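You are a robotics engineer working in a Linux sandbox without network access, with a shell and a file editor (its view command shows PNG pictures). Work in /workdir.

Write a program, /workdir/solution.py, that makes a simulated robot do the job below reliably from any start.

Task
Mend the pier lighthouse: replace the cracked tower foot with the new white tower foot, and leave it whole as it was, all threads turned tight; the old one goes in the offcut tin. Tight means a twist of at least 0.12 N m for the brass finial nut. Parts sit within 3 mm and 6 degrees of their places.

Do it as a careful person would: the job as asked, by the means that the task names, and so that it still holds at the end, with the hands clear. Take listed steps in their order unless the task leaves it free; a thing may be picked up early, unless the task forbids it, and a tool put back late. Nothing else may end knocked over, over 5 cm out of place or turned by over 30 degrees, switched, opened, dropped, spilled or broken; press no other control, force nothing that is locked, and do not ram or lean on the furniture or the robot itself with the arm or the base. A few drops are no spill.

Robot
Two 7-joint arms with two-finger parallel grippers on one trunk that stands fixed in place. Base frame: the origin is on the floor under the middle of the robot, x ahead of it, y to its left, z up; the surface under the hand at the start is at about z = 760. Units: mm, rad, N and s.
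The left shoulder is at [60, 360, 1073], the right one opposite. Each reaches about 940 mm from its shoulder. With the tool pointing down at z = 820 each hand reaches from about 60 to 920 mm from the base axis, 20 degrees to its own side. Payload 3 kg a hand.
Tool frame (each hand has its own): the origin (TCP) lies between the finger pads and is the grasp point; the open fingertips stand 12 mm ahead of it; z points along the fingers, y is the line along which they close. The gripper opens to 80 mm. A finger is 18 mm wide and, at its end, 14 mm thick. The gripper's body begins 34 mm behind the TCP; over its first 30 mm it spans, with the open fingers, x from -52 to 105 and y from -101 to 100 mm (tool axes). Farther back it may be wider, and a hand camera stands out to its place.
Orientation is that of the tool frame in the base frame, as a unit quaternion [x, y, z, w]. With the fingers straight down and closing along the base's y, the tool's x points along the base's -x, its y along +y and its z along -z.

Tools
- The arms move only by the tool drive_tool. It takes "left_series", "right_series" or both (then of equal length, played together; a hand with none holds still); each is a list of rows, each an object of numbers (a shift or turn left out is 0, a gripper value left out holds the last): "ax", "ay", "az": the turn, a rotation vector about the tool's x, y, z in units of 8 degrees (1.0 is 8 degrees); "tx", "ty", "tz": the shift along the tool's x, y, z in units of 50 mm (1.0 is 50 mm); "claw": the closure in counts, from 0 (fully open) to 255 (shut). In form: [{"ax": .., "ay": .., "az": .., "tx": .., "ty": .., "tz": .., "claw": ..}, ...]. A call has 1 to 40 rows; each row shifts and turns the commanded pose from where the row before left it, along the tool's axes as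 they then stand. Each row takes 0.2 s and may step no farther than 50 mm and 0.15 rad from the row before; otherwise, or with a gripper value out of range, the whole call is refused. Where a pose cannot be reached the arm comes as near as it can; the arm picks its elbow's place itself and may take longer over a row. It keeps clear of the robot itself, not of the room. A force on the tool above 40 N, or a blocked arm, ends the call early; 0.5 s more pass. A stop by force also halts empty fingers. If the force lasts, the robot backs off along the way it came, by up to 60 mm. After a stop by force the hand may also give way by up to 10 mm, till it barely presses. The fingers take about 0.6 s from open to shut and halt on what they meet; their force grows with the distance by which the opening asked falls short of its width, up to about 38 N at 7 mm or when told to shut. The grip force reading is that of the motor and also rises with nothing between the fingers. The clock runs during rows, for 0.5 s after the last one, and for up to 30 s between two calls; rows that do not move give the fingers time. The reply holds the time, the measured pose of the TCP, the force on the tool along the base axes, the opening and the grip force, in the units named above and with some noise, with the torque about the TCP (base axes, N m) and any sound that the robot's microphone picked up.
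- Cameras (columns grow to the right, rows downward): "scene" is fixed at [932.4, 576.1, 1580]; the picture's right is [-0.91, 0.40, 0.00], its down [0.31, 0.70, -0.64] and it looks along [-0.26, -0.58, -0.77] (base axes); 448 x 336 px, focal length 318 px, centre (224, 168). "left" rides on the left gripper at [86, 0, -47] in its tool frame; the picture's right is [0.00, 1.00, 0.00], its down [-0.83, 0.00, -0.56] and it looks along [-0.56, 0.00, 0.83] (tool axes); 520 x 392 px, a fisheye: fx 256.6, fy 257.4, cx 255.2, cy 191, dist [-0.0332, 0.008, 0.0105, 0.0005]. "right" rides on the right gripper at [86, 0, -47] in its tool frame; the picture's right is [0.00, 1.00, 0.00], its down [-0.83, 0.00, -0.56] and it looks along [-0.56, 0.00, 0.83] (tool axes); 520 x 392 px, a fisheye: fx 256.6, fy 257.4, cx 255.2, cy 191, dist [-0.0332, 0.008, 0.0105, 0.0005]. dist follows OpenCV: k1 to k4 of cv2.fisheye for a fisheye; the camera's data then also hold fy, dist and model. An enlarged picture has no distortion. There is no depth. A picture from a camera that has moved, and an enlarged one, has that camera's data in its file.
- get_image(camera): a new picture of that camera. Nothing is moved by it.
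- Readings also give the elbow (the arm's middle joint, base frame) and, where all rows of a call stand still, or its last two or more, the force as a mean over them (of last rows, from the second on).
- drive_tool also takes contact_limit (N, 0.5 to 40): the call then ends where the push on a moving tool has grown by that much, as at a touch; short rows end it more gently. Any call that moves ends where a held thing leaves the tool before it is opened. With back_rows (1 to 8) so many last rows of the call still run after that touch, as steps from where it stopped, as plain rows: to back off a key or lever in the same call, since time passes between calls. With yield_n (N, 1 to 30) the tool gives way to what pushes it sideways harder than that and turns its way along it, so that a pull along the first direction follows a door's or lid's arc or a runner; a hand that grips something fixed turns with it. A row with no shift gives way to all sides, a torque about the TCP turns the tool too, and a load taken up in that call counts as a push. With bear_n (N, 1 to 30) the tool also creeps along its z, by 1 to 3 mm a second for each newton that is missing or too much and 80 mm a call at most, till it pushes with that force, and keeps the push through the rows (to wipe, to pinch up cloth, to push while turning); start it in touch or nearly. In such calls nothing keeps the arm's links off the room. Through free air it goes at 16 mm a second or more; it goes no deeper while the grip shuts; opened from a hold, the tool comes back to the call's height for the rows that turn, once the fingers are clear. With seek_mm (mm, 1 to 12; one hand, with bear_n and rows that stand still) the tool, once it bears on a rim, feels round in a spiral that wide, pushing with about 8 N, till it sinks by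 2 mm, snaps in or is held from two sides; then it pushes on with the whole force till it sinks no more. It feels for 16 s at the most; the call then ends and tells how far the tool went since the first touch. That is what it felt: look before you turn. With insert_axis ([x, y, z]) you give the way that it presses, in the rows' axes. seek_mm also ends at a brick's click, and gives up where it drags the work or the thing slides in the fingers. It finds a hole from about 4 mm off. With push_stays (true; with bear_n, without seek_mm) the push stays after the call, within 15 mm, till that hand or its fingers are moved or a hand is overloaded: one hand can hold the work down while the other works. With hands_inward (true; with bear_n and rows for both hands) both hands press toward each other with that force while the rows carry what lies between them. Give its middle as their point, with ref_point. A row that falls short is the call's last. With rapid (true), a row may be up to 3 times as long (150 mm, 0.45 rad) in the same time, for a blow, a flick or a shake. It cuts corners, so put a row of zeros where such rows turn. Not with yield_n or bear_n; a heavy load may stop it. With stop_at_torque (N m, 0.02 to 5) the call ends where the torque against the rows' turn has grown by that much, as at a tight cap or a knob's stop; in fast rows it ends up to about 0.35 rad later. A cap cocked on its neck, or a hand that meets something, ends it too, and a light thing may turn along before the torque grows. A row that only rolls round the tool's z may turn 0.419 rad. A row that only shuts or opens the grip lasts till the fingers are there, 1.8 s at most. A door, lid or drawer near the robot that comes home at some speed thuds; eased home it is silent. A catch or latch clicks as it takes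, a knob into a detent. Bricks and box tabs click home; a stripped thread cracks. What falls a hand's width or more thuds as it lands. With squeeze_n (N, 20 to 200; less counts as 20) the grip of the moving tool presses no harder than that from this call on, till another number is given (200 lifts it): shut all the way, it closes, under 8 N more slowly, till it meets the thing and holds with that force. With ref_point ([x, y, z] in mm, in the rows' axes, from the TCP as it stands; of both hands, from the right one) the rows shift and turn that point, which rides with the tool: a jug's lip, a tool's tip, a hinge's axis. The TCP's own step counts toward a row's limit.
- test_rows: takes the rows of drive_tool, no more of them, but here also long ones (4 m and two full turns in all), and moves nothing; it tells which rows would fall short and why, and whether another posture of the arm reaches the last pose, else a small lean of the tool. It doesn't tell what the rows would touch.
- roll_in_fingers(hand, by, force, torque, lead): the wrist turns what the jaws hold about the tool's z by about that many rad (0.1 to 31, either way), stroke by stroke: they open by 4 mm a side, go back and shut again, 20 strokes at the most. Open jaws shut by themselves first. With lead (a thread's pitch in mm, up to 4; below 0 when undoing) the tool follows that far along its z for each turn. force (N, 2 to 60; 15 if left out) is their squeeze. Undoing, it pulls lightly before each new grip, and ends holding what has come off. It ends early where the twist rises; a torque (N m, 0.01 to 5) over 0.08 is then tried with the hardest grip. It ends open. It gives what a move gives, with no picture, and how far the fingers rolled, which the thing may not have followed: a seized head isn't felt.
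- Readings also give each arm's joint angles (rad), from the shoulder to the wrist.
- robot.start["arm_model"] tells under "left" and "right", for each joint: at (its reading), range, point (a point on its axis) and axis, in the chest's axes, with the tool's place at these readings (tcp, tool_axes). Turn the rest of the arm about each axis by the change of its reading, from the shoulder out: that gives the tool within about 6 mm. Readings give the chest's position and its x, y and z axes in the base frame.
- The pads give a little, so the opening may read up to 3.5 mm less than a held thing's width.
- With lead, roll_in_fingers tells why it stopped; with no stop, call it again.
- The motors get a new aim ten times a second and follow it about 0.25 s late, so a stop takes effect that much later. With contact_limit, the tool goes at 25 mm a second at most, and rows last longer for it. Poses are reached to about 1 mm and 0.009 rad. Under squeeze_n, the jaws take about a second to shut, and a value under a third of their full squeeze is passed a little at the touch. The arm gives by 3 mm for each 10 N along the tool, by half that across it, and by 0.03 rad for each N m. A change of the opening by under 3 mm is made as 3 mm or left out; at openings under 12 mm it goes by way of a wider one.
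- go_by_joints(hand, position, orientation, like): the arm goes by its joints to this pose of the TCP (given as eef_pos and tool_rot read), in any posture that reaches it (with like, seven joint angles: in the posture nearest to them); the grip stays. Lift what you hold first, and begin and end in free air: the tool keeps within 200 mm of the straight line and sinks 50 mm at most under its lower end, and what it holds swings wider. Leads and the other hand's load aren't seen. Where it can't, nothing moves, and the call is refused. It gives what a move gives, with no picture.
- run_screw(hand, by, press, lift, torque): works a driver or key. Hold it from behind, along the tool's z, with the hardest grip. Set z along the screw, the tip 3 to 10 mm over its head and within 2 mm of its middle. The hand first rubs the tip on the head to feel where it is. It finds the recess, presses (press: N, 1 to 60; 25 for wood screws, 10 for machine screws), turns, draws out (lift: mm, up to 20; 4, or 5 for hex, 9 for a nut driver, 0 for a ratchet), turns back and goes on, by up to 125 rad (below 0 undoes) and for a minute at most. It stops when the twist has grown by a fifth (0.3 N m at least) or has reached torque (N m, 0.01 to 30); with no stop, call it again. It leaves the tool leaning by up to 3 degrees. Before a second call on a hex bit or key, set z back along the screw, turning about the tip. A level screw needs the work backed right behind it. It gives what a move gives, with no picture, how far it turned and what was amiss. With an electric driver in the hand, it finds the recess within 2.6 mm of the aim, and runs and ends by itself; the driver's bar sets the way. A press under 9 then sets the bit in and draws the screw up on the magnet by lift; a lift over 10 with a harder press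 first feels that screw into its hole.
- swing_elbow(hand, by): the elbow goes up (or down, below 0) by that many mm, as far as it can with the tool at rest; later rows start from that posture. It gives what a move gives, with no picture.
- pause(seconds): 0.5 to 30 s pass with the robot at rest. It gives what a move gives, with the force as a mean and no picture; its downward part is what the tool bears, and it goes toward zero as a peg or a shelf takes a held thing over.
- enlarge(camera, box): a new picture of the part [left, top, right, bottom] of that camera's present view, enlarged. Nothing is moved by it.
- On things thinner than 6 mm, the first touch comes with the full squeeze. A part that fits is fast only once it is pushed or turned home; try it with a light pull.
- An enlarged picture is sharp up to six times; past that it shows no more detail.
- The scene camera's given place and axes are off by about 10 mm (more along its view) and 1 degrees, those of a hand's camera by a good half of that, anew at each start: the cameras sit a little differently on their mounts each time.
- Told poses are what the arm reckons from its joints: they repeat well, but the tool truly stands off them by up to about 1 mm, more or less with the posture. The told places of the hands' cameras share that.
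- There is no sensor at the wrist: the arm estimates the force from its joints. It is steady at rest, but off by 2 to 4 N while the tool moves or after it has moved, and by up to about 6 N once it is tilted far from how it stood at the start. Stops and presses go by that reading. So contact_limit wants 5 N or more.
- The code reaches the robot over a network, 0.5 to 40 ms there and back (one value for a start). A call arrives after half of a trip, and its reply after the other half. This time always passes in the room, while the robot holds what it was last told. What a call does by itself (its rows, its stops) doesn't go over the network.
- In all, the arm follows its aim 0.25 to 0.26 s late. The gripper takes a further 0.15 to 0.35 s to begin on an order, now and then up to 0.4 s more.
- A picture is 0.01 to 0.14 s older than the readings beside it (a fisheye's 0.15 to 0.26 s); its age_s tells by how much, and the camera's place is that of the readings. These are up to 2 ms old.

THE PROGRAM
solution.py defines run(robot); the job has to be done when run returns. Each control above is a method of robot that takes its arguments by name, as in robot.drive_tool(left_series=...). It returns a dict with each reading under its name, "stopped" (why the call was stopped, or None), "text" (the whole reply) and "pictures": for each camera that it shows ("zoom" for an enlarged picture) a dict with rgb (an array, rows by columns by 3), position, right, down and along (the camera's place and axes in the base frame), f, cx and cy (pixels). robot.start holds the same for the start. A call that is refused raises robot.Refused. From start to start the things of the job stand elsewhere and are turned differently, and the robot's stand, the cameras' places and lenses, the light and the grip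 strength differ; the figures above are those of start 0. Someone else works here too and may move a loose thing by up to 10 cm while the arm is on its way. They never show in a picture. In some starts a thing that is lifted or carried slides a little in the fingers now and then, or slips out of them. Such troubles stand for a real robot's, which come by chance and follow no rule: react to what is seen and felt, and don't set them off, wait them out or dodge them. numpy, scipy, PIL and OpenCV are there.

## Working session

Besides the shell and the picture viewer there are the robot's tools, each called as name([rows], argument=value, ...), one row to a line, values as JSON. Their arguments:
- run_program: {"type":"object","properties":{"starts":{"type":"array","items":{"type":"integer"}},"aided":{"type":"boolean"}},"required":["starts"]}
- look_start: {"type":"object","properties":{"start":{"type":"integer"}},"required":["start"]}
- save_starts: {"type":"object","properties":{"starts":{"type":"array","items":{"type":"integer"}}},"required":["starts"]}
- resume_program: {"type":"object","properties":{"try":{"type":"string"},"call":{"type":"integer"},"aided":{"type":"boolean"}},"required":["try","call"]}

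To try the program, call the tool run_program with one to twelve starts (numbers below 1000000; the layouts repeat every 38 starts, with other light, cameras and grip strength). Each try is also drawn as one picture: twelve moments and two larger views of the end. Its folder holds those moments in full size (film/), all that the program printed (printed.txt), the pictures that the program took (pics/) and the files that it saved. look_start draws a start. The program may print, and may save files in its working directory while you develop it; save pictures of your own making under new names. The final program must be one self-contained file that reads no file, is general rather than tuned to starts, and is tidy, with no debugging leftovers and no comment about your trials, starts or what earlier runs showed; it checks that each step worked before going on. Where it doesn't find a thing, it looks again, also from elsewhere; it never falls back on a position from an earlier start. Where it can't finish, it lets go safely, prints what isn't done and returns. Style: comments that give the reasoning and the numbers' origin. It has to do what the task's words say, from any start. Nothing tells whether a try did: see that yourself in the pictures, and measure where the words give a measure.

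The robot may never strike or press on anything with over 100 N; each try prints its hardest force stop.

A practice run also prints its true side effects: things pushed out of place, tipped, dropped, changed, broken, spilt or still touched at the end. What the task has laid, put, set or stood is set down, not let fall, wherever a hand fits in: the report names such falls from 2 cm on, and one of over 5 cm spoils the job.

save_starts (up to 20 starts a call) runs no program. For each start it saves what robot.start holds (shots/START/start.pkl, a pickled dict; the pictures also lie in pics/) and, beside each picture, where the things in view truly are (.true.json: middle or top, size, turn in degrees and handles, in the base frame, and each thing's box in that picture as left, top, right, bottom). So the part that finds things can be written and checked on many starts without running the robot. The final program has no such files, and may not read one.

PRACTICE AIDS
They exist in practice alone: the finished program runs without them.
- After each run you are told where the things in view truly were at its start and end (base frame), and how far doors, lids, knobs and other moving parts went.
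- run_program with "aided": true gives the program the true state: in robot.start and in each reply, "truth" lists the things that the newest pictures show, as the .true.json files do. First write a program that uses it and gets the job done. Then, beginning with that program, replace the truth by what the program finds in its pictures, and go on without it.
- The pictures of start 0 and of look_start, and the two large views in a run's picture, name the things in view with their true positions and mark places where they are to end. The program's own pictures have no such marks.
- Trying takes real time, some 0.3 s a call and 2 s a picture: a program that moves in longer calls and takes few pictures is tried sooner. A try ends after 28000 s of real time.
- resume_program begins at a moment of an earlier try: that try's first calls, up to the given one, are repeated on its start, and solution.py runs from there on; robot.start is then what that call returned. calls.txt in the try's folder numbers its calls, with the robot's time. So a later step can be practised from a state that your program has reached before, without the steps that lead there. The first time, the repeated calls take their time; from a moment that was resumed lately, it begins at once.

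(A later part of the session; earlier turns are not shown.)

run_program(starts=[100,101,102,103,104,105,106,107,108,113,114,131], aided=true)

```text
start 100: the program ran to its end; ended at 556 s after 461 calls; force stops 0; side effects: none; picture: runs/015_start100/film.png
truly, at the start (base frame, mm): model pier middle [613.0, -81.0, 832.0], turned -33.0 degrees; white tower foot middle [628.0, 22.0, 778.0], turned -71.0 degrees; red tower top middle [613.0, -81.0, 833.0], turned -33.0 degrees; black gallery middle [613.0, -81.0, 856.0], turned -33.0 degrees; yellow lantern middle [613.0, -81.0, 869.0], turned -33.0 degrees; green roof middle [613.0, -81.0, 888.0], turned -33.0 degrees; brass finial nut middle [613.0, -81.0, 906.0], turned -33.0 degrees; cracked tower foot middle [613.0, -81.0, 800.0], turned -33.0 degrees; offcut tin top [700.0, -560.0, 761.0], turned -90.0 degrees; frigate hull middle [630.0, 190.0, 769.0], turned -93.0 degrees; destroyer hull middle [700.0, 200.0, 769.0], turned -78.0 degrees; tug hull middle [785.0, 200.0, 770.0], turned -85.0 degrees; cork sanding block middle [640.0, -400.0, 772.0], turned -82.0 degrees; kitchen scale tare button middle [784.0, 375.0, 779.0], slid to -0.0 (shut 0.0, open 2.0); dusting brush middle [615.0, -570.0, 776.0], turned -87.0 degrees; tiny wide delta jet middle [950.0, 60.0, 768.0], turned -90.0 degrees
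truly, at the end (base frame, mm): model pier middle [609.0, -80.0, 832.0], turned -36.0 degrees; white tower foot middle [609.0, -80.0, 800.0], turned 178.0 degrees; red tower top middle [609.0, -80.0, 833.0], turned -36.0 degrees; black gallery middle [610.0, -80.0, 856.0], turned -36.0 degrees; yellow lantern middle [609.0, -80.0, 869.0], turned -30.0 degrees; green roof middle [610.0, -79.0, 888.0], turned 2.0 degrees; brass finial nut middle [609.0, -80.0, 906.0], turned 30.0 degrees; cracked tower foot middle [702.0, -560.0, 782.0], turned 148.0 degrees; offcut tin top [700.0, -560.0, 761.0], turned -90.0 degrees; tiny jet middle [640.0, -228.0, 764.0], turned -90.0 degrees; spare runner middle [640.0, -230.0, 762.0], turned -90.0 degrees; frigate hull middle [630.0, 190.0, 769.0], turned -93.0 degrees; destroyer hull middle [700.0, 200.0, 769.0], turned -78.0 degrees; middle table drawer middle [517.0, -30.0, 654.0], slid to 0.0 (shut 0.0, open 310.0); blue detail brush middle [655.0, 419.0, 763.0], turned -93.0 degrees; cork sanding block middle [640.0, -400.0, 772.0], turned -82.0 degrees
truly, parts that move: kitchen scale tare button slides from 0 (shut) to 2 (open) mm: -0 at the start, -0 to -0 on the way, -0 at the end; right table drawer slides from 0 (shut) to 310 (open) mm: 0 at the start, 0 to 0 on the way, 0 at the end; middle table drawer slides from 0 (shut) to 310 (open) mm: 0 at the start, 0 to 0 on the way, 0 at the end; booklet cover turns from 0 (shut) to 180 (open) degrees: -0 at the start, -0 to -0 on the way, -0 at the end; dial turns from 0 (shut) to 355 (open) degrees: 0 at the start, 0 to 0 on the way, 0 at the end
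 -79.0] -30.0
398 507.7 do5 [ 0.3   0.1  -0.45] [611.2 -78.7 910.3] 19.2 [897.0, 917.0] rel 156.0 | pier [611.0, -78.0] -31.0
404 519.5 do6 [ 0.   0.1 -0.4] [610.6 -79.  909.7] 19.2 [896.0, 916.0] rel -137.0 | pier [611.0, -79.0] -31.0
455 550.0 snug1 [(-15, 0, 909.2), (-16, 0, 909.1), (-16, 0, 909.1), (-16, 0, 909.0), (-16, 0, 908.8), (-15, 0, 908.8), (-14, 0, 908.6), (0, 0, 908.2), (0, -1, 907.9), (0, -1, 908.1), (-1, -3, 908.0), (0, -5, 908.3)] rel 66.0 grip 19.8 | pier [610.0, -79.0] -36.0

start 101: the program ran to its end; ended at 134 s after 102 calls; force stops 0; side effects: none; picture: runs/015_start101/film.png
truly, at the start (base frame, mm): model pier middle [432.0, -187.0, 832.0], turned -128.0 degrees; white tower foot middle [581.0, -99.0, 778.0], turned -116.0 degrees; red tower top middle [432.0, -187.0, 833.0], turned -128.0 degrees; black gallery middle [432.0, -187.0, 856.0], turned -128.0 degrees; yellow lantern middle [432.0, -187.0, 869.0], turned -128.0 degrees; green roof middle [432.0, -187.0, 888.0], turned -128.0 degrees; brass finial nut middle [432.0, -187.0, 906.0], turned -128.0 degrees; cracked tower foot middle [432.0, -187.0, 800.0], turned -128.0 degrees; offcut tin top [650.0, -610.0, 761.0], turned -90.0 degrees; tiny jet middle [590.0, -278.0, 764.0], turned -90.0 degrees; spare runner middle [590.0, -280.0, 762.0], turned -90.0 degrees; frigate hull middle [580.0, 140.0, 769.0], turned -93.0 degrees; destroyer hull middle [650.0, 150.0, 769.0], turned -78.0 degrees; middle table drawer middle [467.0, -80.0, 654.0], slid to 0.0 (shut 0.0, open 310.0); cork sanding block middle [590.0, -450.0, 772.0], turned -82.0 degrees
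truly, at the end (base frame, mm): model pier middle [434.0, -188.0, 832.0], turned -127.0 degrees; white tower foot middle [581.0, -99.0, 778.0], turned -116.0 degrees; red tower top middle [435.0, -188.0, 833.0], turned -127.0 degrees; black gallery middle [435.0, -188.0, 856.0], turned -127.0 degrees; yellow lantern middle [435.0, -188.0, 869.0], turned -127.0 degrees; green roof middle [435.0, -188.0, 888.0], turned -127.0 degrees; brass finial nut middle [304.0, -193.0, 768.0], turned -7.0 degrees; cracked tower foot middle [435.0, -188.0, 800.0], turned -127.0 degrees; offcut tin top [650.0, -610.0, 761.0], turned -90.0 degrees; tiny jet middle [590.0, -278.0, 764.0], turned -90.0 degrees; spare runner middle [590.0, -280.0, 762.0], turned -90.0 degrees; cork sanding block middle [590.0, -450.0, 772.0], turned -82.0 degrees; dusting brush middle [565.0, -620.0, 776.0], turned -87.0 degrees; offcut tin middle [650.0, -610.0, 774.0], turned -96.0 degrees; blue detail brush middle [605.0, 369.0, 763.0], turned -93.0 degrees; right table drawer middle [467.0, -587.0, 654.0], slid to 0.0 (shut 0.0, open 310.0)
truly, parts that move: middle table drawer slides from 0 (shut) to 310 (open) mm: 0 at the start, 0 to 0 on the way, 0 at the end; right table drawer slides from 0 (shut) to 310 (open) mm: 0 at the start, 0 to 0 on the way, 0 at the end; booklet cover turns from 0 (shut) to 180 (open) degrees: -0 at the start, -0 to -0 on the way, -0 at the end
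yaw); s.inhand(arm, part)
                                                                                                    ~~~~~~~~^^^^^^^^^^^
  File "solution.py", line 516, in inhand
    s.r.tag = 'dropped'; arm.rise(CLEAR); arm.look(); s.r.get_image(camera='scene'); print(s.r.truth[NAMES[part]]); raise Trouble('dropped')
                                                                                                                    ^^^^^^^^^^^^^^^^^^^^^^^^
<run_path>.Trouble: dropped

start 102: the program ran to its end; ended at 313 s after 251 calls; force stops 0; side effects: lh shaft is still touched; picture: runs/015_start102/film.png
truly, at the start (base frame, mm): model pier middle [663.0, -142.0, 832.0], turned -48.0 degrees; white tower foot middle [534.0, -14.0, 778.0], turned -83.0 degrees; red tower top middle [663.0, -142.0, 833.0], turned -48.0 degrees; black gallery middle [663.0, -142.0, 856.0], turned -48.0 degrees; yellow lantern middle [663.0, -142.0, 869.0], turned -48.0 degrees; green roof middle [663.0, -142.0, 888.0], turned -48.0 degrees; brass finial nut middle [663.0, -142.0, 906.0], turned -48.0 degrees; cracked tower foot middle [663.0, -142.0, 800.0], turned -48.0 degrees; offcut tin top [600.0, -610.0, 761.0], turned -90.0 degrees; frigate hull middle [530.0, 140.0, 769.0], turned -93.0 degrees; destroyer hull middle [600.0, 150.0, 769.0], turned -78.0 degrees; tug hull middle [685.0, 150.0, 770.0], turned -85.0 degrees; cork sanding block middle [540.0, -450.0, 772.0], turned -82.0 degrees; tiny jet middle [540.0, -278.0, 764.0], turned -90.0 degrees; spare runner middle [540.0, -280.0, 762.0], turned -90.0 degrees
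truly, at the end (base frame, mm): model pier middle [655.0, -147.0, 832.0], turned -44.0 degrees; white tower foot middle [656.0, -148.0, 800.0], turned -48.0 degrees; red tower top middle [677.0, -152.0, 928.0], turned -43.0 degrees; black gallery middle [638.0, -361.0, 768.0], turned -44.0 degrees; yellow lantern middle [499.0, -140.0, 772.0], turned -74.0 degrees; green roof middle [659.0, -281.0, 767.0], turned -59.0 degrees; brass finial nut middle [721.0, -20.0, 770.0], turned 55.0 degrees; cracked tower foot middle [600.0, -611.0, 782.0], turned -28.0 degrees; offcut tin top [600.0, -610.0, 761.0], turned -90.0 degrees; tiny jet middle [540.0, -278.0, 764.0], turned -90.0 degrees; spare runner middle [540.0, -280.0, 762.0], turned -90.0 degrees; tiny short-winged fighter middle [848.0, -26.0, 768.0], turned -90.0 degrees; aircraft sprue middle [874.0, -44.0, 778.0], turned -90.0 degrees; sanding stick middle [881.0, -48.0, 761.0], turned -90.0 degrees; long light runner with a long branch middle [847.0, -314.0, 765.0], turned -90.0 degrees; ship nameplate middle [916.0, -93.0, 786.0], turned -90.0 degrees
truly, parts that move: kitchen scale tare button slides from 0 (shut) to 2 (open) mm: -0 at the start, -0 to -0 on the way, -0 at the end; booklet cover turns from 0 (shut) to 180 (open) degrees: -0 at the start, -0 to -0 on the way, -0 at the end; dial turns from 0 (shut) to 355 (open) degrees: 0 at the start, 0 to 0 on the way, 0 at the end

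  File "solution.py", line 610, in run
    s.pick(arm, part); s.thread(part, yaw if part.lean else yaw_of(arm.rot))
                       ~~~~~~~~^^^^^^^^^^^^^^^^^^^^^^^^^^^^^^^^^^^^^^^^^^^^^
  File "solution.py", line 564, in thread
    arm.move(at(xy, z + 10), rot); arm.move(at(xy, z + 4), rot)
    ~~~~~~~~^^^^^^^^^^^^^^^^^^^^^
  File "solution.py", line 305, in move
    raise Trouble("the %s arm was stopped on its way" % self.name)
<run_path>.Trouble: the right arm was stopped on its way

start 103: the program ran to its end; ended at 534 s after 447 calls; force stops 0; side effects: none; picture: runs/015_start103/film.png
truly, at the start (base frame, mm): model pier middle [362.0, -174.0, 832.0], turned -157.0 degrees; white tower foot middle [535.0, -57.0, 778.0], turned -113.0 degrees; red tower top middle [362.0, -174.0, 833.0], turned -157.0 degrees; black gallery middle [362.0, -174.0, 856.0], turned -157.0 degrees; yellow lantern middle [362.0, -174.0, 869.0], turned -157.0 degrees; green roof middle [362.0, -174.0, 888.0], turned -157.0 degrees; brass finial nut middle [362.0, -174.0, 906.0], turned -157.0 degrees; cracked tower foot middle [362.0, -174.0, 800.0], turned -157.0 degrees; offcut tin top [600.0, -660.0, 761.0], turned -90.0 degrees; cork sanding block middle [540.0, -500.0, 772.0], turned -82.0 degrees; destroyer hull middle [600.0, 100.0, 769.0], turned -78.0 degrees; tug hull middle [685.0, 100.0, 770.0], turned -85.0 degrees; frigate hull middle [530.0, 90.0, 769.0], turned -93.0 degrees; tiny jet middle [540.0, -328.0, 764.0], turned -90.0 degrees; spare runner middle [540.0, -330.0, 762.0], turned -90.0 degrees; tiny wide delta jet middle [850.0, -40.0, 768.0], turned -90.0 degrees
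truly, at the end (base frame, mm): model pier middle [361.0, -179.0, 832.0], turned -160.0 degrees; white tower foot middle [361.0, -178.0, 800.0], turned -58.0 degrees; red tower top middle [361.0, -179.0, 833.0], turned -159.0 degrees; black gallery middle [361.0, -179.0, 856.0], turned -159.0 degrees; yellow lantern middle [361.0, -179.0, 869.0], turned -159.0 degrees; green roof middle [361.0, -179.0, 888.0], turned -159.0 degrees; brass finial nut middle [361.0, -179.0, 906.0], turned -121.0 degrees; cracked tower foot middle [601.0, -660.0, 782.0], turned 146.0 degrees; offcut tin top [600.0, -660.0, 761.0], turned -90.0 degrees; tiny jet middle [540.0, -328.0, 764.0], turned -90.0 degrees; spare runner middle [540.0, -330.0, 762.0], turned -90.0 degrees; blue detail brush middle [555.0, 319.0, 763.0], turned -93.0 degrees; red paint brush middle [595.0, 329.0, 763.0], turned -86.0 degrees; middle table drawer middle [417.0, -130.0, 654.0], slid to 0.0 (shut 0.0, open 310.0); frigate hull middle [530.0, 90.0, 769.0], turned -93.0 degrees
truly, parts that move: middle table drawer slides from 0 (shut) to 310 (open) mm: 0 at the start, 0 to 0 on the way, 0 at the end; right table drawer slides from 0 (shut) to 310 (open) mm: 0 at the start, 0 to 0 on the way, 0 at the end; left table drawer slides from 0 (shut) to 310 (open) mm: 0 at the start, 0 to 0 on the way, 0 at the end; booklet cover turns from 0 (shut) to 180 (open) degrees: -0 at the start, -0 to -0 on the way, -0 at the end; dial turns from 0 (shut) to 355 (open) degrees: 0 at the start, 0 to 0 on the way, 0 at the end
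387 489.4 do5 [-0.5   0.5  -0.85] [ 360.4 -177.8  910.5] 19.1 [897.0, 917.0] rel 155.0 | pier [360.0, -177.0] -155.0
393 500.1 do6 [ 0.3 -0.3  0.2] [ 361.3 -178.2  910.2] 18.6 [896.0, 916.0] rel -137.0 | pier [361.0, -178.0] -155.0
441 528.3 snug1 [(-16, 0, 910.3), (-16, 0, 910.3), (-16, 0, 910.2), (-16, 0, 910.2), (-16, 0, 910.1), (-16, 0, 910.1), (-16, 0, 910.0), (-16, 0, 910.0), (-9, 0, 909.8), (-5, 0, 909.5), (-1, 0, 909.1), (-8, -5, 909.0)] rel 39.0 grip 42.8 | pier [361.0, -179.0] -160.0

start 104: the program ran to its end; ended at 531 s after 464 calls; force stops 0; side effects: none; picture: runs/015_start104/film.png
truly, at the start (base frame, mm): model pier middle [475.0, -74.0, 832.0], turned -42.0 degrees; white tower foot middle [546.0, 17.0, 778.0], turned -71.0 degrees; red tower top middle [475.0, -74.0, 833.0], turned -42.0 degrees; black gallery middle [475.0, -74.0, 856.0], turned -42.0 degrees; yellow lantern middle [475.0, -74.0, 869.0], turned -42.0 degrees; green roof middle [475.0, -74.0, 888.0], turned -42.0 degrees; brass finial nut middle [475.0, -74.0, 906.0], turned -42.0 degrees; cracked tower foot middle [475.0, -74.0, 800.0], turned -42.0 degrees; offcut tin top [600.0, -610.0, 761.0], turned -90.0 degrees; destroyer hull middle [600.0, 150.0, 769.0], turned -78.0 degrees; tug hull middle [685.0, 150.0, 770.0], turned -85.0 degrees; frigate hull middle [530.0, 140.0, 769.0], turned -93.0 degrees; tiny wide delta jet middle [850.0, 10.0, 768.0], turned -90.0 degrees; cork sanding block middle [540.0, -450.0, 772.0], turned -82.0 degrees; tiny mid-size delta jet middle [895.0, 9.0, 786.0], turned -90.0 degrees; aircraft sprue middle [874.0, -44.0, 778.0], turned -90.0 degrees
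truly, at the end (base frame, mm): model pier middle [477.0, -58.0, 832.0], turned -46.0 degrees; white tower foot middle [477.0, -58.0, 800.0], turned -88.0 degrees; red tower top middle [477.0, -58.0, 833.0], turned -47.0 degrees; black gallery middle [477.0, -58.0, 856.0], turned -62.0 degrees; yellow lantern middle [477.0, -58.0, 869.0], turned -46.0 degrees; green roof middle [477.0, -58.0, 888.0], turned -46.0 degrees; brass finial nut middle [477.0, -58.0, 906.0], turned -5.0 degrees; cracked tower foot middle [602.0, -609.0, 782.0], turned -29.0 degrees; offcut tin top [600.0, -610.0, 761.0], turned -90.0 degrees; frigate hull middle [530.0, 140.0, 769.0], turned -93.0 degrees; destroyer hull middle [600.0, 150.0, 769.0], turned -78.0 degrees; tiny jet middle [540.0, -278.0, 764.0], turned -90.0 degrees; spare runner middle [540.0, -280.0, 762.0], turned -90.0 degrees; blue detail brush middle [555.0, 369.0, 763.0], turned -93.0 degrees; red paint brush middle [595.0, 379.0, 763.0], turned -86.0 degrees; tug hull middle [685.0, 150.0, 770.0], turned -85.0 degrees
truly, parts that move: kitchen scale tare button slides from 0 (shut) to 2 (open) mm: -0 at the start, -0 to -0 on the way, -0 at the end; left table drawer slides from 0 (shut) to 310 (open) mm: 0 at the start, 0 to 0 on the way, 0 at the end; right table drawer slides from 0 (shut) to 310 (open) mm: 0 at the start, 0 to 0 on the way, 0 at the end; booklet cover turns from 0 (shut) to 180 (open) degrees: -0 at the start, -0 to -0 on the way, -0 at the end; dial turns from 0 (shut) to 355 (open) degrees: 0 at the start, 0 to 0 on the way, 0 at the end
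0, -61.0] -29.0
392 482.0 do5 [0.1  0.4  0.35] [478.9 -60.8 911.5] 18.9 [897.0, 917.0] rel 153.0 | pier [479.0, -61.0] -29.0
398 491.8 do6 [ 0.   0.1 -0.3] [479.3 -61.1 910.5] 18.9 [896.0, 916.0] rel -139.0 | pier [479.0, -60.0] -29.0
458 525.2 snug1 [(-16, 1, 909.5), (-15, 0, 909.6), (-16, 0, 909.9), (-14, 0, 909.8), (-12, 0, 909.6), (-4, 0, 909.4), (-2, 0, 909.1), (0, -2, 909.1), (-4, -2, 908.8), (0, -2, 908.5), (-1, -2, 908.2), (1, -17, 908.2)] rel 41.0 grip 38.4 | pier [477.0, -58.0] -46.0

start 105: the program ran to its end; ended at 543 s after 453 calls; force stops 0; side effects: none; picture: runs/015_start105/film.png
truly, at the start (base frame, mm): model pier middle [497.0, -17.0, 832.0], turned -121.0 degrees; white tower foot middle [593.0, -17.0, 778.0], turned -118.0 degrees; red tower top middle [497.0, -17.0, 833.0], turned -121.0 degrees; black gallery middle [497.0, -17.0, 856.0], turned -121.0 degrees; yellow lantern middle [497.0, -17.0, 869.0], turned -121.0 degrees; green roof middle [497.0, -17.0, 888.0], turned -121.0 degrees; brass finial nut middle [497.0, -17.0, 906.0], turned -121.0 degrees; cracked tower foot middle [497.0, -17.0, 800.0], turned -121.0 degrees; offcut tin top [700.0, -560.0, 761.0], turned -90.0 degrees; cork sanding block middle [640.0, -400.0, 772.0], turned -82.0 degrees; tiny jet middle [640.0, -228.0, 764.0], turned -90.0 degrees; frigate hull middle [630.0, 190.0, 769.0], turned -93.0 degrees; spare runner middle [640.0, -230.0, 762.0], turned -90.0 degrees; destroyer hull middle [700.0, 200.0, 769.0], turned -78.0 degrees; dusting brush middle [615.0, -570.0, 776.0], turned -87.0 degrees; offcut tin middle [700.0, -560.0, 774.0], turned -96.0 degrees
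truly, at the end (base frame, mm): model pier middle [508.0, -20.0, 832.0], turned -142.0 degrees; white tower foot middle [508.0, -20.0, 800.0], turned -143.0 degrees; red tower top middle [508.0, -20.0, 833.0], turned -143.0 degrees; black gallery middle [508.0, -19.0, 856.0], turned -143.0 degrees; yellow lantern middle [508.0, -19.0, 869.0], turned -143.0 degrees; green roof middle [508.0, -19.0, 888.0], turned -143.0 degrees; brass finial nut middle [508.0, -20.0, 906.0], turned -95.0 degrees; cracked tower foot middle [701.0, -560.0, 782.0], turned 63.0 degrees; offcut tin top [700.0, -560.0, 761.0], turned -90.0 degrees; frigate hull middle [630.0, 190.0, 769.0], turned -93.0 degrees; tiny jet middle [640.0, -228.0, 764.0], turned -90.0 degrees; spare runner middle [640.0, -230.0, 762.0], turned -90.0 degrees; middle table drawer middle [517.0, -30.0, 654.0], slid to 0.0 (shut 0.0, open 310.0); destroyer hull middle [700.0, 200.0, 769.0], turned -78.0 degrees; blue detail brush middle [655.0, 419.0, 763.0], turned -93.0 degrees; red paint brush middle [695.0, 429.0, 763.0], turned -86.0 degrees
truly, parts that move: middle table drawer slides from 0 (shut) to 310 (open) mm: 0 at the start, 0 to 0 on the way, 0 at the end; left table drawer slides from 0 (shut) to 310 (open) mm: 0 at the start, 0 to 0 on the way, 0 at the end; right table drawer slides from 0 (shut) to 310 (open) mm: 0 at the start, 0 to 0 on the way, 0 at the end; dial turns from 0 (shut) to 355 (open) degrees: 0 at the start, 0 to 0 on the way, 0 at the end; booklet cover turns from 0 (shut) to 180 (open) degrees: -0 at the start, -0 to -0 on the way, -0 at the end
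] -125.0
393 496.6 do5 [-0.2  -0.2   0.55] [507.8 -19.9 910.4] 19.2 [897.0, 917.0] rel 146.0 | pier [508.0, -20.0] -125.0
399 508.8 do6 [ 0.   0.7 -0.2] [507.5 -20.  909.2] 19.2 [896.0, 916.0] rel -147.0 | pier [508.0, -20.0] -125.0
447 537.5 snug1 [(-17, 0, 910.2), (-16, 0, 910.1), (-16, 0, 909.9), (-16, 0, 909.9), (-16, 0, 909.8), (-16, 0, 909.7), (-16, 0, 909.6), (-16, 0, 909.4), (-2, 0, 908.9), (-5, 0, 908.4), (0, -2, 908.0), (0, -16, 908.0)] rel 46.0 grip 22.8 | pier [508.0, -20.0] -141.0

start 106: the program ran to its end; ended at 538 s after 447 calls; force stops 0; side effects: none; picture: runs/015_start106/film.png
truly, at the start (base frame, mm): model pier middle [473.0, -74.0, 832.0], turned -89.0 degrees; white tower foot middle [546.0, 35.0, 778.0], turned -82.0 degrees; red tower top middle [473.0, -74.0, 833.0], turned -89.0 degrees; black gallery middle [473.0, -74.0, 856.0], turned -89.0 degrees; yellow lantern middle [473.0, -74.0, 869.0], turned -89.0 degrees; green roof middle [473.0, -74.0, 888.0], turned -89.0 degrees; brass finial nut middle [473.0, -74.0, 906.0], turned -89.0 degrees; cracked tower foot middle [473.0, -74.0, 800.0], turned -89.0 degrees; offcut tin top [600.0, -560.0, 761.0], turned -90.0 degrees; cork sanding block middle [540.0, -400.0, 772.0], turned -82.0 degrees; dusting brush middle [515.0, -570.0, 776.0], turned -87.0 degrees; offcut tin middle [600.0, -560.0, 774.0], turned -96.0 degrees; frigate hull middle [530.0, 190.0, 769.0], turned -93.0 degrees; destroyer hull middle [600.0, 200.0, 769.0], turned -78.0 degrees; tiny jet middle [540.0, -228.0, 764.0], turned -90.0 degrees; spare runner middle [540.0, -230.0, 762.0], turned -90.0 degrees
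truly, at the end (base frame, mm): model pier middle [471.0, -78.0, 832.0], turned -94.0 degrees; white tower foot middle [471.0, -78.0, 800.0], turned -89.0 degrees; red tower top middle [471.0, -78.0, 833.0], turned -94.0 degrees; black gallery middle [471.0, -78.0, 856.0], turned -94.0 degrees; yellow lantern middle [471.0, -78.0, 869.0], turned -94.0 degrees; green roof middle [471.0, -78.0, 888.0], turned -94.0 degrees; brass finial nut middle [471.0, -78.0, 906.0], turned -53.0 degrees; cracked tower foot middle [600.0, -560.0, 782.0], turned -87.0 degrees; offcut tin top [600.0, -560.0, 761.0], turned -90.0 degrees; tiny jet middle [540.0, -228.0, 764.0], turned -90.0 degrees; spare runner middle [540.0, -230.0, 762.0], turned -90.0 degrees; blue detail brush middle [555.0, 419.0, 763.0], turned -93.0 degrees; frigate hull middle [530.0, 190.0, 769.0], turned -93.0 degrees; red paint brush middle [595.0, 429.0, 763.0], turned -86.0 degrees; middle table drawer middle [417.0, -30.0, 654.0], slid to 0.0 (shut 0.0, open 310.0); destroyer hull middle [600.0, 200.0, 769.0], turned -78.0 degrees
truly, parts that move: middle table drawer slides from 0 (shut) to 310 (open) mm: 0 at the start, 0 to 0 on the way, 0 at the end; booklet cover turns from 0 (shut) to 180 (open) degrees: -0 at the start, -0 to -0 on the way, -0 at the end; kitchen scale tare button slides from 0 (shut) to 2 (open) mm: -0 at the start, -0 to -0 on the way, -0 at the end; dial turns from 0 (shut) to 355 (open) degrees: 0 at the start, 0 to 0 on the way, 0 at the end
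77.0] -85.0
387 493.3 do5 [-0.8   0.1   0.65] [471.1 -77.8 910.7] 18.9 [897.0, 917.0] rel 144.0 | pier [471.0, -78.0] -85.0
393 504.0 do6 [0.4 0.2 0.5] [470.9 -76.6 910.4] 18.9 [896.0, 916.0] rel -147.0 | pier [471.0, -77.0] -86.0
441 532.7 snug1 [(-16, 0, 909.9), (-16, 0, 909.9), (-16, 0, 909.9), (-16, 0, 909.8), (-16, 0, 909.8), (-16, 0, 909.8), (-16, 0, 909.7), (-16, 0, 909.6), (-10, -2, 909.5), (0, -3, 909.3), (-1, -3, 909.1), (-1, -8, 908.9)] rel 41.0 grip 44.3 | pier [471.0, -78.0] -94.0

start 107: the program ran to its end; ended at 523 s after 451 calls; force stops 0; side effects: none; picture: runs/015_start107/film.png
truly, at the start (base frame, mm): model pier middle [457.0, -148.0, 832.0], turned -49.0 degrees; white tower foot middle [531.0, -59.0, 778.0], turned -100.0 degrees; red tower top middle [457.0, -148.0, 833.0], turned -49.0 degrees; black gallery middle [457.0, -148.0, 856.0], turned -49.0 degrees; yellow lantern middle [457.0, -148.0, 869.0], turned -49.0 degrees; green roof middle [457.0, -148.0, 888.0], turned -49.0 degrees; brass finial nut middle [456.0, -148.0, 906.0], turned -49.0 degrees; cracked tower foot middle [457.0, -148.0, 800.0], turned -49.0 degrees; offcut tin top [600.0, -660.0, 761.0], turned -90.0 degrees; frigate hull middle [530.0, 90.0, 769.0], turned -93.0 degrees; destroyer hull middle [600.0, 100.0, 769.0], turned -78.0 degrees; tug hull middle [685.0, 100.0, 770.0], turned -85.0 degrees; cork sanding block middle [540.0, -500.0, 772.0], turned -82.0 degrees; tiny wide delta jet middle [850.0, -40.0, 768.0], turned -90.0 degrees; aircraft sprue middle [874.0, -94.0, 778.0], turned -90.0 degrees; tiny folded-wing radar plane middle [855.0, -147.0, 772.0], turned -90.0 degrees
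truly, at the end (base frame, mm): model pier middle [467.0, -141.0, 832.0], turned -65.0 degrees; white tower foot middle [467.0, -142.0, 800.0], turned -100.0 degrees; red tower top middle [467.0, -142.0, 833.0], turned -55.0 degrees; black gallery middle [467.0, -141.0, 856.0], turned -68.0 degrees; yellow lantern middle [466.0, -141.0, 869.0], turned -68.0 degrees; green roof middle [467.0, -141.0, 888.0], turned -64.0 degrees; brass finial nut middle [467.0, -141.0, 906.0], turned 12.0 degrees; cracked tower foot middle [599.0, -661.0, 782.0], turned -53.0 degrees; offcut tin top [600.0, -660.0, 761.0], turned -90.0 degrees; tiny jet middle [540.0, -328.0, 764.0], turned -90.0 degrees; spare runner middle [540.0, -330.0, 762.0], turned -90.0 degrees; frigate hull middle [530.0, 90.0, 769.0], turned -93.0 degrees; blue detail brush middle [555.0, 319.0, 763.0], turned -93.0 degrees; destroyer hull middle [600.0, 100.0, 769.0], turned -78.0 degrees; red paint brush middle [595.0, 329.0, 763.0], turned -86.0 degrees; tug hull middle [685.0, 100.0, 770.0], turned -85.0 degrees
truly, parts that move: middle table drawer slides from 0 (shut) to 310 (open) mm: 0 at the start, 0 to 0 on the way, 0 at the end; right table drawer slides from 0 (shut) to 310 (open) mm: 0 at the start, 0 to 0 on the way, 0 at the end; dial turns from 0 (shut) to 355 (open) degrees: 0 at the start, 0 to 0 on the way, 0 at the end
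94 482.2 do5 [-0.3   0.3   0.75] [ 461.5 -142.7  911.4] 19.3 [897.0, 917.0] rel 162.0 | pier [463.0, -143.0] -54.0
400 492.0 do6 [ 0.1 -0.2  1. ] [ 462.8 -142.1  910.5] 19.0 [896.0, 916.0] rel -129.0 | pier [464.0, -142.0] -55.0
445 517.3 snug1 [(-16, 0, 910.6), (-16, 0, 910.6), (-16, 0, 910.6), (-16, 0, 910.5), (-16, 0, 910.5), (-16, 0, 910.6), (-16, 0, 910.5), (-10, 0, 910.4), (-6, -2, 910.1), (-6, -4, 909.7), (-3, -4, 909.4), (-1, -10, 909.3)] rel 77.0 grip 25.5 | pier [467.0, -141.0] -65.0

start 108: the program ran to its end; ended at 537 s after 454 calls; force stops 0; side effects: none; picture: runs/015_start108/film.png
truly, at the start (base frame, mm): model pier middle [501.0, -91.0, 832.0], turned -105.0 degrees; white tower foot middle [555.0, 43.0, 778.0], turned -102.0 degrees; red tower top middle [501.0, -91.0, 833.0], turned -105.0 degrees; black gallery middle [501.0, -91.0, 856.0], turned -105.0 degrees; yellow lantern middle [501.0, -91.0, 869.0], turned -105.0 degrees; green roof middle [501.0, -91.0, 888.0], turned -105.0 degrees; brass finial nut middle [501.0, -91.0, 906.0], turned -105.0 degrees; cracked tower foot middle [501.0, -91.0, 800.0], turned -105.0 degrees; offcut tin top [600.0, -560.0, 761.0], turned -90.0 degrees; frigate hull middle [530.0, 190.0, 769.0], turned -93.0 degrees; destroyer hull middle [600.0, 200.0, 769.0], turned -78.0 degrees; dusting brush middle [515.0, -570.0, 776.0], turned -87.0 degrees; cork sanding block middle [540.0, -400.0, 772.0], turned -82.0 degrees; offcut tin middle [600.0, -560.0, 774.0], turned -96.0 degrees
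truly, at the end (base frame, mm): model pier middle [501.0, -89.0, 832.0], turned -115.0 degrees; white tower foot middle [501.0, -89.0, 800.0], turned -83.0 degrees; red tower top middle [501.0, -89.0, 833.0], turned -116.0 degrees; black gallery middle [501.0, -89.0, 856.0], turned -114.0 degrees; yellow lantern middle [501.0, -89.0, 869.0], turned -114.0 degrees; green roof middle [501.0, -89.0, 888.0], turned -114.0 degrees; brass finial nut middle [501.0, -89.0, 906.0], turned -100.0 degrees; cracked tower foot middle [600.0, -560.0, 782.0], turned -105.0 degrees; offcut tin top [600.0, -560.0, 761.0], turned -90.0 degrees; tiny jet middle [540.0, -228.0, 764.0], turned -90.0 degrees; spare runner middle [540.0, -230.0, 762.0], turned -90.0 degrees; blue detail brush middle [555.0, 419.0, 763.0], turned -93.0 degrees; red paint brush middle [595.0, 429.0, 763.0], turned -86.0 degrees; frigate hull middle [530.0, 190.0, 769.0], turned -93.0 degrees; middle table drawer middle [417.0, -30.0, 654.0], slid to 0.0 (shut 0.0, open 310.0); destroyer hull middle [600.0, 200.0, 769.0], turned -78.0 degrees
truly, parts that move: kitchen scale tare button slides from 0 (shut) to 2 (open) mm: -0 at the start, -0 to -0 on the way, -0 at the end; middle table drawer slides from 0 (shut) to 310 (open) mm: 0 at the start, 0 to 0 on the way, 0 at the end; booklet cover turns from 0 (shut) to 180 (open) degrees: -0 at the start, -0 to -0 on the way, -0 at the end; dial turns from 0 (shut) to 355 (open) degrees: 0 at the start, 0 to 0 on the way, 0 at the end
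 -106.0
388 488.7 do5 [-0.1   0.   -0.05] [502.  -90.2 910.7] 19.0 [897.0, 917.0] rel 135.0 | pier [502.0, -90.0] -106.0
394 499.7 do6 [ 0.4 -0.2  0.3] [501.9 -89.5 910.1] 18.9 [896.0, 916.0] rel -156.0 | pier [502.0, -90.0] -107.0
448 531.4 snug1 [(-16, 0, 910.4), (-16, 0, 910.3), (-16, 0, 910.3), (-16, 0, 910.3), (-16, 0, 910.3), (-16, 0, 910.3), (-12, 0, 910.1), (-10, 0, 910.0), (-1, -2, 909.6), (-7, -3, 909.4), (0, -3, 909.2), (0, -8, 908.9)] rel 15.0 grip 39.2 | pier [501.0, -89.0] -115.0

start 113: the program ran to its end; ended at 624 s after 508 calls; force stops 0; side effects: none; picture: runs/015_start113/film.png
truly, at the start (base frame, mm): model pier middle [801.0, -138.0, 832.0], turned 152.0 degrees; white tower foot middle [946.0, -214.0, 778.0], turned 113.0 degrees; red tower top middle [801.0, -138.0, 833.0], turned 152.0 degrees; black gallery middle [801.0, -138.0, 856.0], turned 152.0 degrees; yellow lantern middle [801.0, -138.0, 869.0], turned 152.0 degrees; green roof middle [801.0, -138.0, 888.0], turned 152.0 degrees; brass finial nut middle [801.0, -138.0, 906.0], turned 152.0 degrees; cracked tower foot middle [801.0, -138.0, 800.0], turned 152.0 degrees; offcut tin top [850.0, 310.0, 761.0], turned 90.0 degrees; tiny mid-size delta jet middle [555.0, -309.0, 786.0], turned 90.0 degrees; tiny swept-wing attack jet middle [555.0, -278.0, 786.0], turned 89.0 degrees; model aircraft carrier middle [464.0, -204.0, 856.0], turned 90.0 degrees; model submarine middle [481.0, -15.0, 859.0], turned 93.0 degrees; tiny wide-winged bomber middle [552.0, -220.0, 788.0], turned 90.0 degrees; aircraft sprue middle [576.0, -256.0, 778.0], turned 90.0 degrees; ship nameplate middle [534.0, -207.0, 786.0], turned 90.0 degrees
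truly, at the end (base frame, mm): model pier middle [801.0, -141.0, 832.0], turned 141.0 degrees; white tower foot middle [801.0, -140.0, 800.0], turned -167.0 degrees; red tower top middle [801.0, -141.0, 833.0], turned 141.0 degrees; black gallery middle [800.0, -141.0, 856.0], turned 126.0 degrees; yellow lantern middle [800.0, -141.0, 869.0], turned 81.0 degrees; green roof middle [801.0, -140.0, 888.0], turned 142.0 degrees; brass finial nut middle [801.0, -141.0, 906.0], turned 177.0 degrees; cracked tower foot middle [851.0, 310.0, 782.0], turned 171.0 degrees; offcut tin top [850.0, 310.0, 761.0], turned 90.0 degrees; tiny jet middle [910.0, -22.0, 764.0], turned 90.0 degrees; spare runner middle [910.0, -20.0, 762.0], turned 90.0 degrees; dial middle [580.0, 410.0, 808.0], turned to 0.0 degrees (shut 0.0, open 355.0); tiny tow tractor middle [603.0, -135.0, 763.0], turned 90.0 degrees; tiny folded-wing radar plane middle [595.0, -203.0, 772.0], turned 90.0 degrees; sprue stub middle [599.0, -124.0, 762.0], turned 90.0 degrees; tiny tow tractor middle [593.0, -155.0, 764.0], turned 90.0 degrees
truly, parts that move: dial turns from 0 (shut) to 355 (open) degrees: 0 at the start, 0 to 0 on the way, 0 at the end; kitchen scale tare button slides from 0 (shut) to 2 (open) mm: -0 at the start, -0 to -0 on the way, -0 at the end
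] 90.0 90.0 0 tcp [799.6, -139.0, 945.2]
  ** JUMP 507 end tiny tow tractor [593.0, -155.0, 764.0] [ 603. -135.  763.] 90.0 90.0 0 tcp [799.6, -139.0, 945.2]
  ** JUMP 507 end sprue stub [592.0, -165.0, 762.0] [ 599. -124.  762.] 90.0 90.0 0 tcp [799.6, -139.0, 945.2]
  ** JUMP 508 end tiny tow tractor [593.0, -155.0, 764.0] [ 603. -135.  763.] 90.0 90.0 0 tcp [799.8, -139.3, 1050.6]
  ** JUMP 508 end sprue stub [592.0, -165.0, 762.0] [ 599. -124.  762.] 90.0 90.0 0 tcp [799.8, -139.3, 1050.6]

start 114: the program ran to its end; ended at 425 s after 322 calls; force stops 0; side effects: none; picture: runs/015_start114/film.png
truly, at the start (base frame, mm): model pier middle [761.0, -169.0, 832.0], turned 135.0 degrees; white tower foot middle [915.0, -247.0, 778.0], turned 110.0 degrees; red tower top middle [761.0, -169.0, 833.0], turned 135.0 degrees; black gallery middle [761.0, -169.0, 856.0], turned 135.0 degrees; yellow lantern middle [761.0, -169.0, 869.0], turned 135.0 degrees; green roof middle [761.0, -169.0, 888.0], turned 135.0 degrees; brass finial nut middle [761.0, -169.0, 906.0], turned 135.0 degrees; cracked tower foot middle [761.0, -169.0, 800.0], turned 135.0 degrees; offcut tin top [850.0, 310.0, 761.0], turned 90.0 degrees; tiny mid-size delta jet middle [555.0, -309.0, 786.0], turned 90.0 degrees; tiny swept-wing attack jet middle [556.0, -278.0, 786.0], turned 89.0 degrees; model submarine middle [481.0, -15.0, 859.0], turned 93.0 degrees; tiny wide delta jet middle [601.0, -310.0, 768.0], turned 90.0 degrees; aircraft sprue middle [576.0, -256.0, 778.0], turned 90.0 degrees; tiny wide-winged bomber middle [553.0, -220.0, 788.0], turned 90.0 degrees; tiny short-winged fighter middle [602.0, -273.0, 768.0], turned 90.0 degrees
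truly, at the end (base frame, mm): model pier middle [761.0, -172.0, 832.0], turned 139.0 degrees; white tower foot middle [762.0, -172.0, 800.0], turned 6.0 degrees; red tower top middle [733.0, -348.0, 775.0], turned -122.0 degrees; black gallery middle [660.0, -520.0, 768.0], turned 169.0 degrees; yellow lantern middle [780.0, -40.0, 772.0], turned 178.0 degrees; green roof middle [661.0, -419.0, 767.0], turned 137.0 degrees; brass finial nut middle [681.0, -300.0, 770.0], turned -126.0 degrees; cracked tower foot middle [850.0, 310.0, 782.0], turned -161.0 degrees; offcut tin top [850.0, 310.0, 761.0], turned 90.0 degrees; tiny tow tractor middle [603.0, -134.0, 763.0], turned 90.0 degrees; sprue stub middle [599.0, -123.0, 762.0], turned 90.0 degrees; sprue corner middle [603.0, -62.0, 762.0], turned 90.0 degrees; tiny tow tractor middle [593.0, -155.0, 764.0], turned 90.0 degrees; tiny jet middle [910.0, -22.0, 764.0], turned 90.0 degrees; spare runner middle [910.0, -20.0, 762.0], turned 90.0 degrees; sprue stub middle [586.0, -127.0, 762.0], turned 90.0 degrees
truly, parts that move: dial turns from 0 (shut) to 355 (open) degrees: 0 at the start, 0 to 0 on the way, 0 at the end; booklet cover turns from 0 (shut) to 180 (open) degrees: -0 at the start, -0 to -0 on the way, -0 at the end; kitchen scale tare button slides from 0 (shut) to 2 (open) mm: -0 at the start, -0 to -0 on the way, -0 at the end

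  File "solution.py", line 610, in run
    s.pick(arm, part); s.thread(part, yaw if part.lean else yaw_of(arm.rot))
                       ~~~~~~~~^^^^^^^^^^^^^^^^^^^^^^^^^^^^^^^^^^^^^^^^^^^^^
  File "solution.py", line 564, in thread
    arm.move(at(xy, z + 10), rot); arm.move(at(xy, z + 4), rot)
    ~~~~~~~~^^^^^^^^^^^^^^^^^^^^^
  File "solution.py", line 305, in move
    raise Trouble("the %s arm was stopped on its way" % self.name)
<run_path>.Trouble: the right arm was stopped on its way

start 131: the program ran to its end; ended at 638 s after 501 calls; force stops 0; side effects: none; picture: runs/015_start131/film.png
truly, at the start (base frame, mm): model pier middle [787.0, -186.0, 832.0], turned 145.0 degrees; white tower foot middle [924.0, -277.0, 778.0], turned 105.0 degrees; red tower top middle [787.0, -186.0, 833.0], turned 145.0 degrees; black gallery middle [787.0, -186.0, 856.0], turned 145.0 degrees; yellow lantern middle [787.0, -186.0, 869.0], turned 145.0 degrees; green roof middle [787.0, -186.0, 888.0], turned 145.0 degrees; brass finial nut middle [787.0, -186.0, 906.0], turned 145.0 degrees; cracked tower foot middle [787.0, -186.0, 800.0], turned 145.0 degrees; offcut tin top [850.0, 310.0, 761.0], turned 90.0 degrees; booklet cover middle [636.0, 70.0, 763.0], turned to -0.0 degrees (shut 0.0, open 180.0); instruction booklet middle [636.0, 70.0, 761.0], turned 89.0 degrees; model submarine middle [481.0, -15.0, 859.0], turned 93.0 degrees; plain light sprue rod middle [571.0, 59.0, 764.0], turned 90.0 degrees; light runner with three pins middle [582.0, 45.0, 765.0], turned 90.0 degrees; long light runner with a short branch middle [592.0, 20.0, 765.0], turned 90.0 degrees; tiny mid-size delta jet middle [555.0, -309.0, 786.0], turned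 90.0 degrees
truly, at the end (base frame, mm): model pier middle [789.0, -195.0, 832.0], turned 138.0 degrees; white tower foot middle [790.0, -194.0, 800.0], turned 174.0 degrees; red tower top middle [789.0, -195.0, 833.0], turned 137.0 degrees; black gallery middle [789.0, -195.0, 856.0], turned 137.0 degrees; yellow lantern middle [789.0, -195.0, 869.0], turned 137.0 degrees; green roof middle [789.0, -195.0, 888.0], turned 137.0 degrees; brass finial nut middle [789.0, -195.0, 906.0], turned -176.0 degrees; cracked tower foot middle [849.0, 310.0, 782.0], turned 54.0 degrees; offcut tin top [850.0, 310.0, 761.0], turned 90.0 degrees; tiny folded-wing radar plane middle [595.0, -203.0, 772.0], turned 90.0 degrees; tiny narrow delta jet middle [603.0, -236.0, 769.0], turned 90.0 degrees; dial middle [580.0, 410.0, 808.0], turned to 0.0 degrees (shut 0.0, open 355.0); tiny tow tractor middle [603.0, -135.0, 763.0], turned 90.0 degrees; tiny short-winged fighter middle [602.0, -274.0, 768.0], turned 90.0 degrees; tiny tow tractor middle [593.0, -155.0, 764.0], turned 90.0 degrees; sprue stub middle [592.0, -165.0, 762.0], turned 90.0 degrees
truly, parts that move: booklet cover turns from 0 (shut) to 180 (open) degrees: -0 at the start, -0 to -0 on the way, -0 at the end; dial turns from 0 (shut) to 355 (open) degrees: 0 at the start, 0 to 0 on the way, 0 at the end
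] 90.0 90.0 0 tcp [788.0, -194.4, 944.9]
  ** JUMP 500 end tiny tow tractor [593.0, -155.0, 764.0] [ 603. -135.  763.] 90.0 90.0 0 tcp [788.0, -194.4, 944.9]
  ** JUMP 500 end sprue stub [599.0, -124.0, 762.0] [ 592. -165.  762.] 90.0 90.0 0 tcp [788.0, -194.4, 944.9]
  ** JUMP 501 end tiny tow tractor [593.0, -155.0, 764.0] [ 603. -135.  763.] 90.0 90.0 0 tcp [787.8, -194.2, 1050.7]
  ** JUMP 501 end sprue stub [599.0, -124.0, 762.0] [ 592. -165.  762.] 90.0 90.0 0 tcp [787.8, -194.2, 1050.7]
```

```bash
cd /workdir; for s in 100 101 102 103 104 105 106 107 108 113 114 131; do echo "=== $s"; grep -E '\*\*|MOVED|refused|  ! .*(drive_tool|go_by)' runs/015_start$s/printed.txt | grep -vE 'tractor|sprue|PIER MOVED|runner' | cut -c1-220 | head -12; done
```

```text
=== 100
  ** SLID 131 lantern [-2.29 -0.09  2.78] 3 25.1
  ** SLID 167 red tower top [-0.85 -0.1   1.94] 0 33.5
  ** SLID 190 cracked foot [0.72 0.39 2.59] 0 40.0
  ! 205 go_by_joints {} None
  ** SLID 304 lantern [-1.87 -0.12  3.18] 4 25.1
=== 101
  ** JUMP 92 lifted brass finial nut [434.0, -188.0, 918.0] [ 435. -188.  945.] -24.0 -20.0 17 tcp [433.6, -187.9, 970.0]
  ** JUMP 93 lifted brass finial nut [435.0, -188.0, 945.0] [ 435. -189.  918.] -20.0 -13.0 38 tcp [433.6, -187.9, 970.0]
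  ** JUMP 94 lifted brass finial nut [435.0, -189.0, 918.0] [ 351. -150.  771.] -13.0 152.0 94 tcp [437.0, -197.6, 970.3]
  ! 94 drive_tool {'heard': 'thud'} stopped in row 1 (right hand): the held thing left the tool; the commanded pose is now the measured one
  ** JUMP 95 lifted brass finial nut [351.0, -150.0, 771.0] [ 341. -154.  774.] 152.0 102.0 52 tcp [437.0, -197.6, 970.3]
  ** JUMP 96 lifted brass finial nut [341.0, -154.0, 774.0] [ 304. -193.  768.] 102.0 -7.0 134 tcp [566.4, -244.4, 1020.3]
  ** SLID 98 finial nut [ -78.68 -216.92   17.62] 134 0.0
=== 102
  ** JUMP 232 held new foot white tower foot [659.0, -149.0, 912.0] [ 656. -148.  800.] -24.0 -48.0 0 tcp [658.6, -148.4, 923.6]
  ! 232 drive_tool {'heard': 'thud'} None
  ! 251 drive_tool 'right hand out of reach, approached as far as the arm can': 'row 1 (row 1: joint 4 at its end (1 is at the shoulder); short by 23.0 mm and 0.0 rad)'} None
=== 103
  ** SLID 244 red tower top [-2.66 -0.57  3.39] 1 32.7
  ** SLID 319 roof [-2.61  0.58  2.77] 3 32.2
=== 104
  ** SLID 94 finial nut [-1.88 -1.45 -0.8 ] 1 18.9
  ** SLID 194 cracked foot [-0.99  0.8  -2.02] 0 40.2
=== 105
  ! 205 go_by_joints {} None
=== 106
  ** SLID 295 lantern [ 1.66 -0.6   1.  ] 0 25.0
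=== 107
  ** SLID 167 red tower top [-2.72  0.16  1.02] 5 33.5
  ** SLID 190 cracked foot [-1.11  0.11  2.52] 1 39.8
  ** JUMP 234 on new foot red tower top [322.0, -79.0, 775.0] [274. -61. 775.] -37.0 -43.0 0 tcp [320.7, -79.1, 830.0]
236 293.7 MOVED red tower top [274. -61.] | pier [459.0, -146.0] -50.0
  ** SLID 253 red tower top [-1.73 -0.    1.39] 5 33.7
=== 108
=== 113
  ** JUMP 216 calib left cracked tower foot [660.0, -98.0, 778.0] [ 665. -156.  778.] 106.0 110.0 0 tcp [399.9, -432.5, 1098.6]
  ** JUMP 217 table cracked foot cracked tower foot [665.0, -156.0, 778.0] [ 667. -185.  778.] 110.0 111.0 0 tcp [400.0, -432.5, 1098.5]
218 287.2 MOVED cracked foot [ 667. -185.] | pier [801.0, -138.0] 151.0
=== 114
  ** SLID 96 finial nut [1.24 0.84 1.4 ] 0 18.8
  ! 168 drive_tool {'the right forearm leant on something, up to 35 N': '', 'stops so far': 1} stopped in row 18 (right hand): the arm was blocked; the commanded pose is now the measured one
  ! 170 drive_tool {'stops so far': 1} None
  ! 172 drive_tool {'stops so far': 1} None
  ** SLID 172 red tower top [-2.51  0.87  1.76] 3 33.0
  ! 173 drive_tool {'the right forearm leant on something, up to 46 N': '', 'hardest press of base, trunk or arm so far': '46 N', 'stops so far': 2} stopped in row 8 (right hand): the arm was blocked (forearm on somethin
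  ! 174 drive_tool {'the right forearm leant on something, up to 14 N': '', 'hardest press of base, trunk or arm so far': '46 N', 'stops so far': 2} None
  ! 175 drive_tool {'the right forearm leant on something, up to 46 N': '', 'hardest press of base, trunk or arm so far': '46 N', 'stops so far': 3} stopped in row 7 (right hand): the arm was blocked (forearm on somethin
  ! 176 drive_tool {'the right forearm leant on something, up to 19 N': '', 'hardest press of base, trunk or arm so far': '46 N', 'stops so far': 3} None
  ! 177 drive_tool {'the right forearm leant on something, up to 6 N': '', 'hardest press of base, trunk or arm so far': '46 N', 'stops so far': 3} None
  ! 178 drive_tool {'hardest press of base, trunk or arm so far': '46 N', 'stops so far': 3} None
  ! 179 drive_tool {'hardest press of base, trunk or arm so far': '46 N', 'stops so far': 3} None
=== 131
  ** SLID 336 gallery [-1.83  0.69 -1.41] 1 44.4
```

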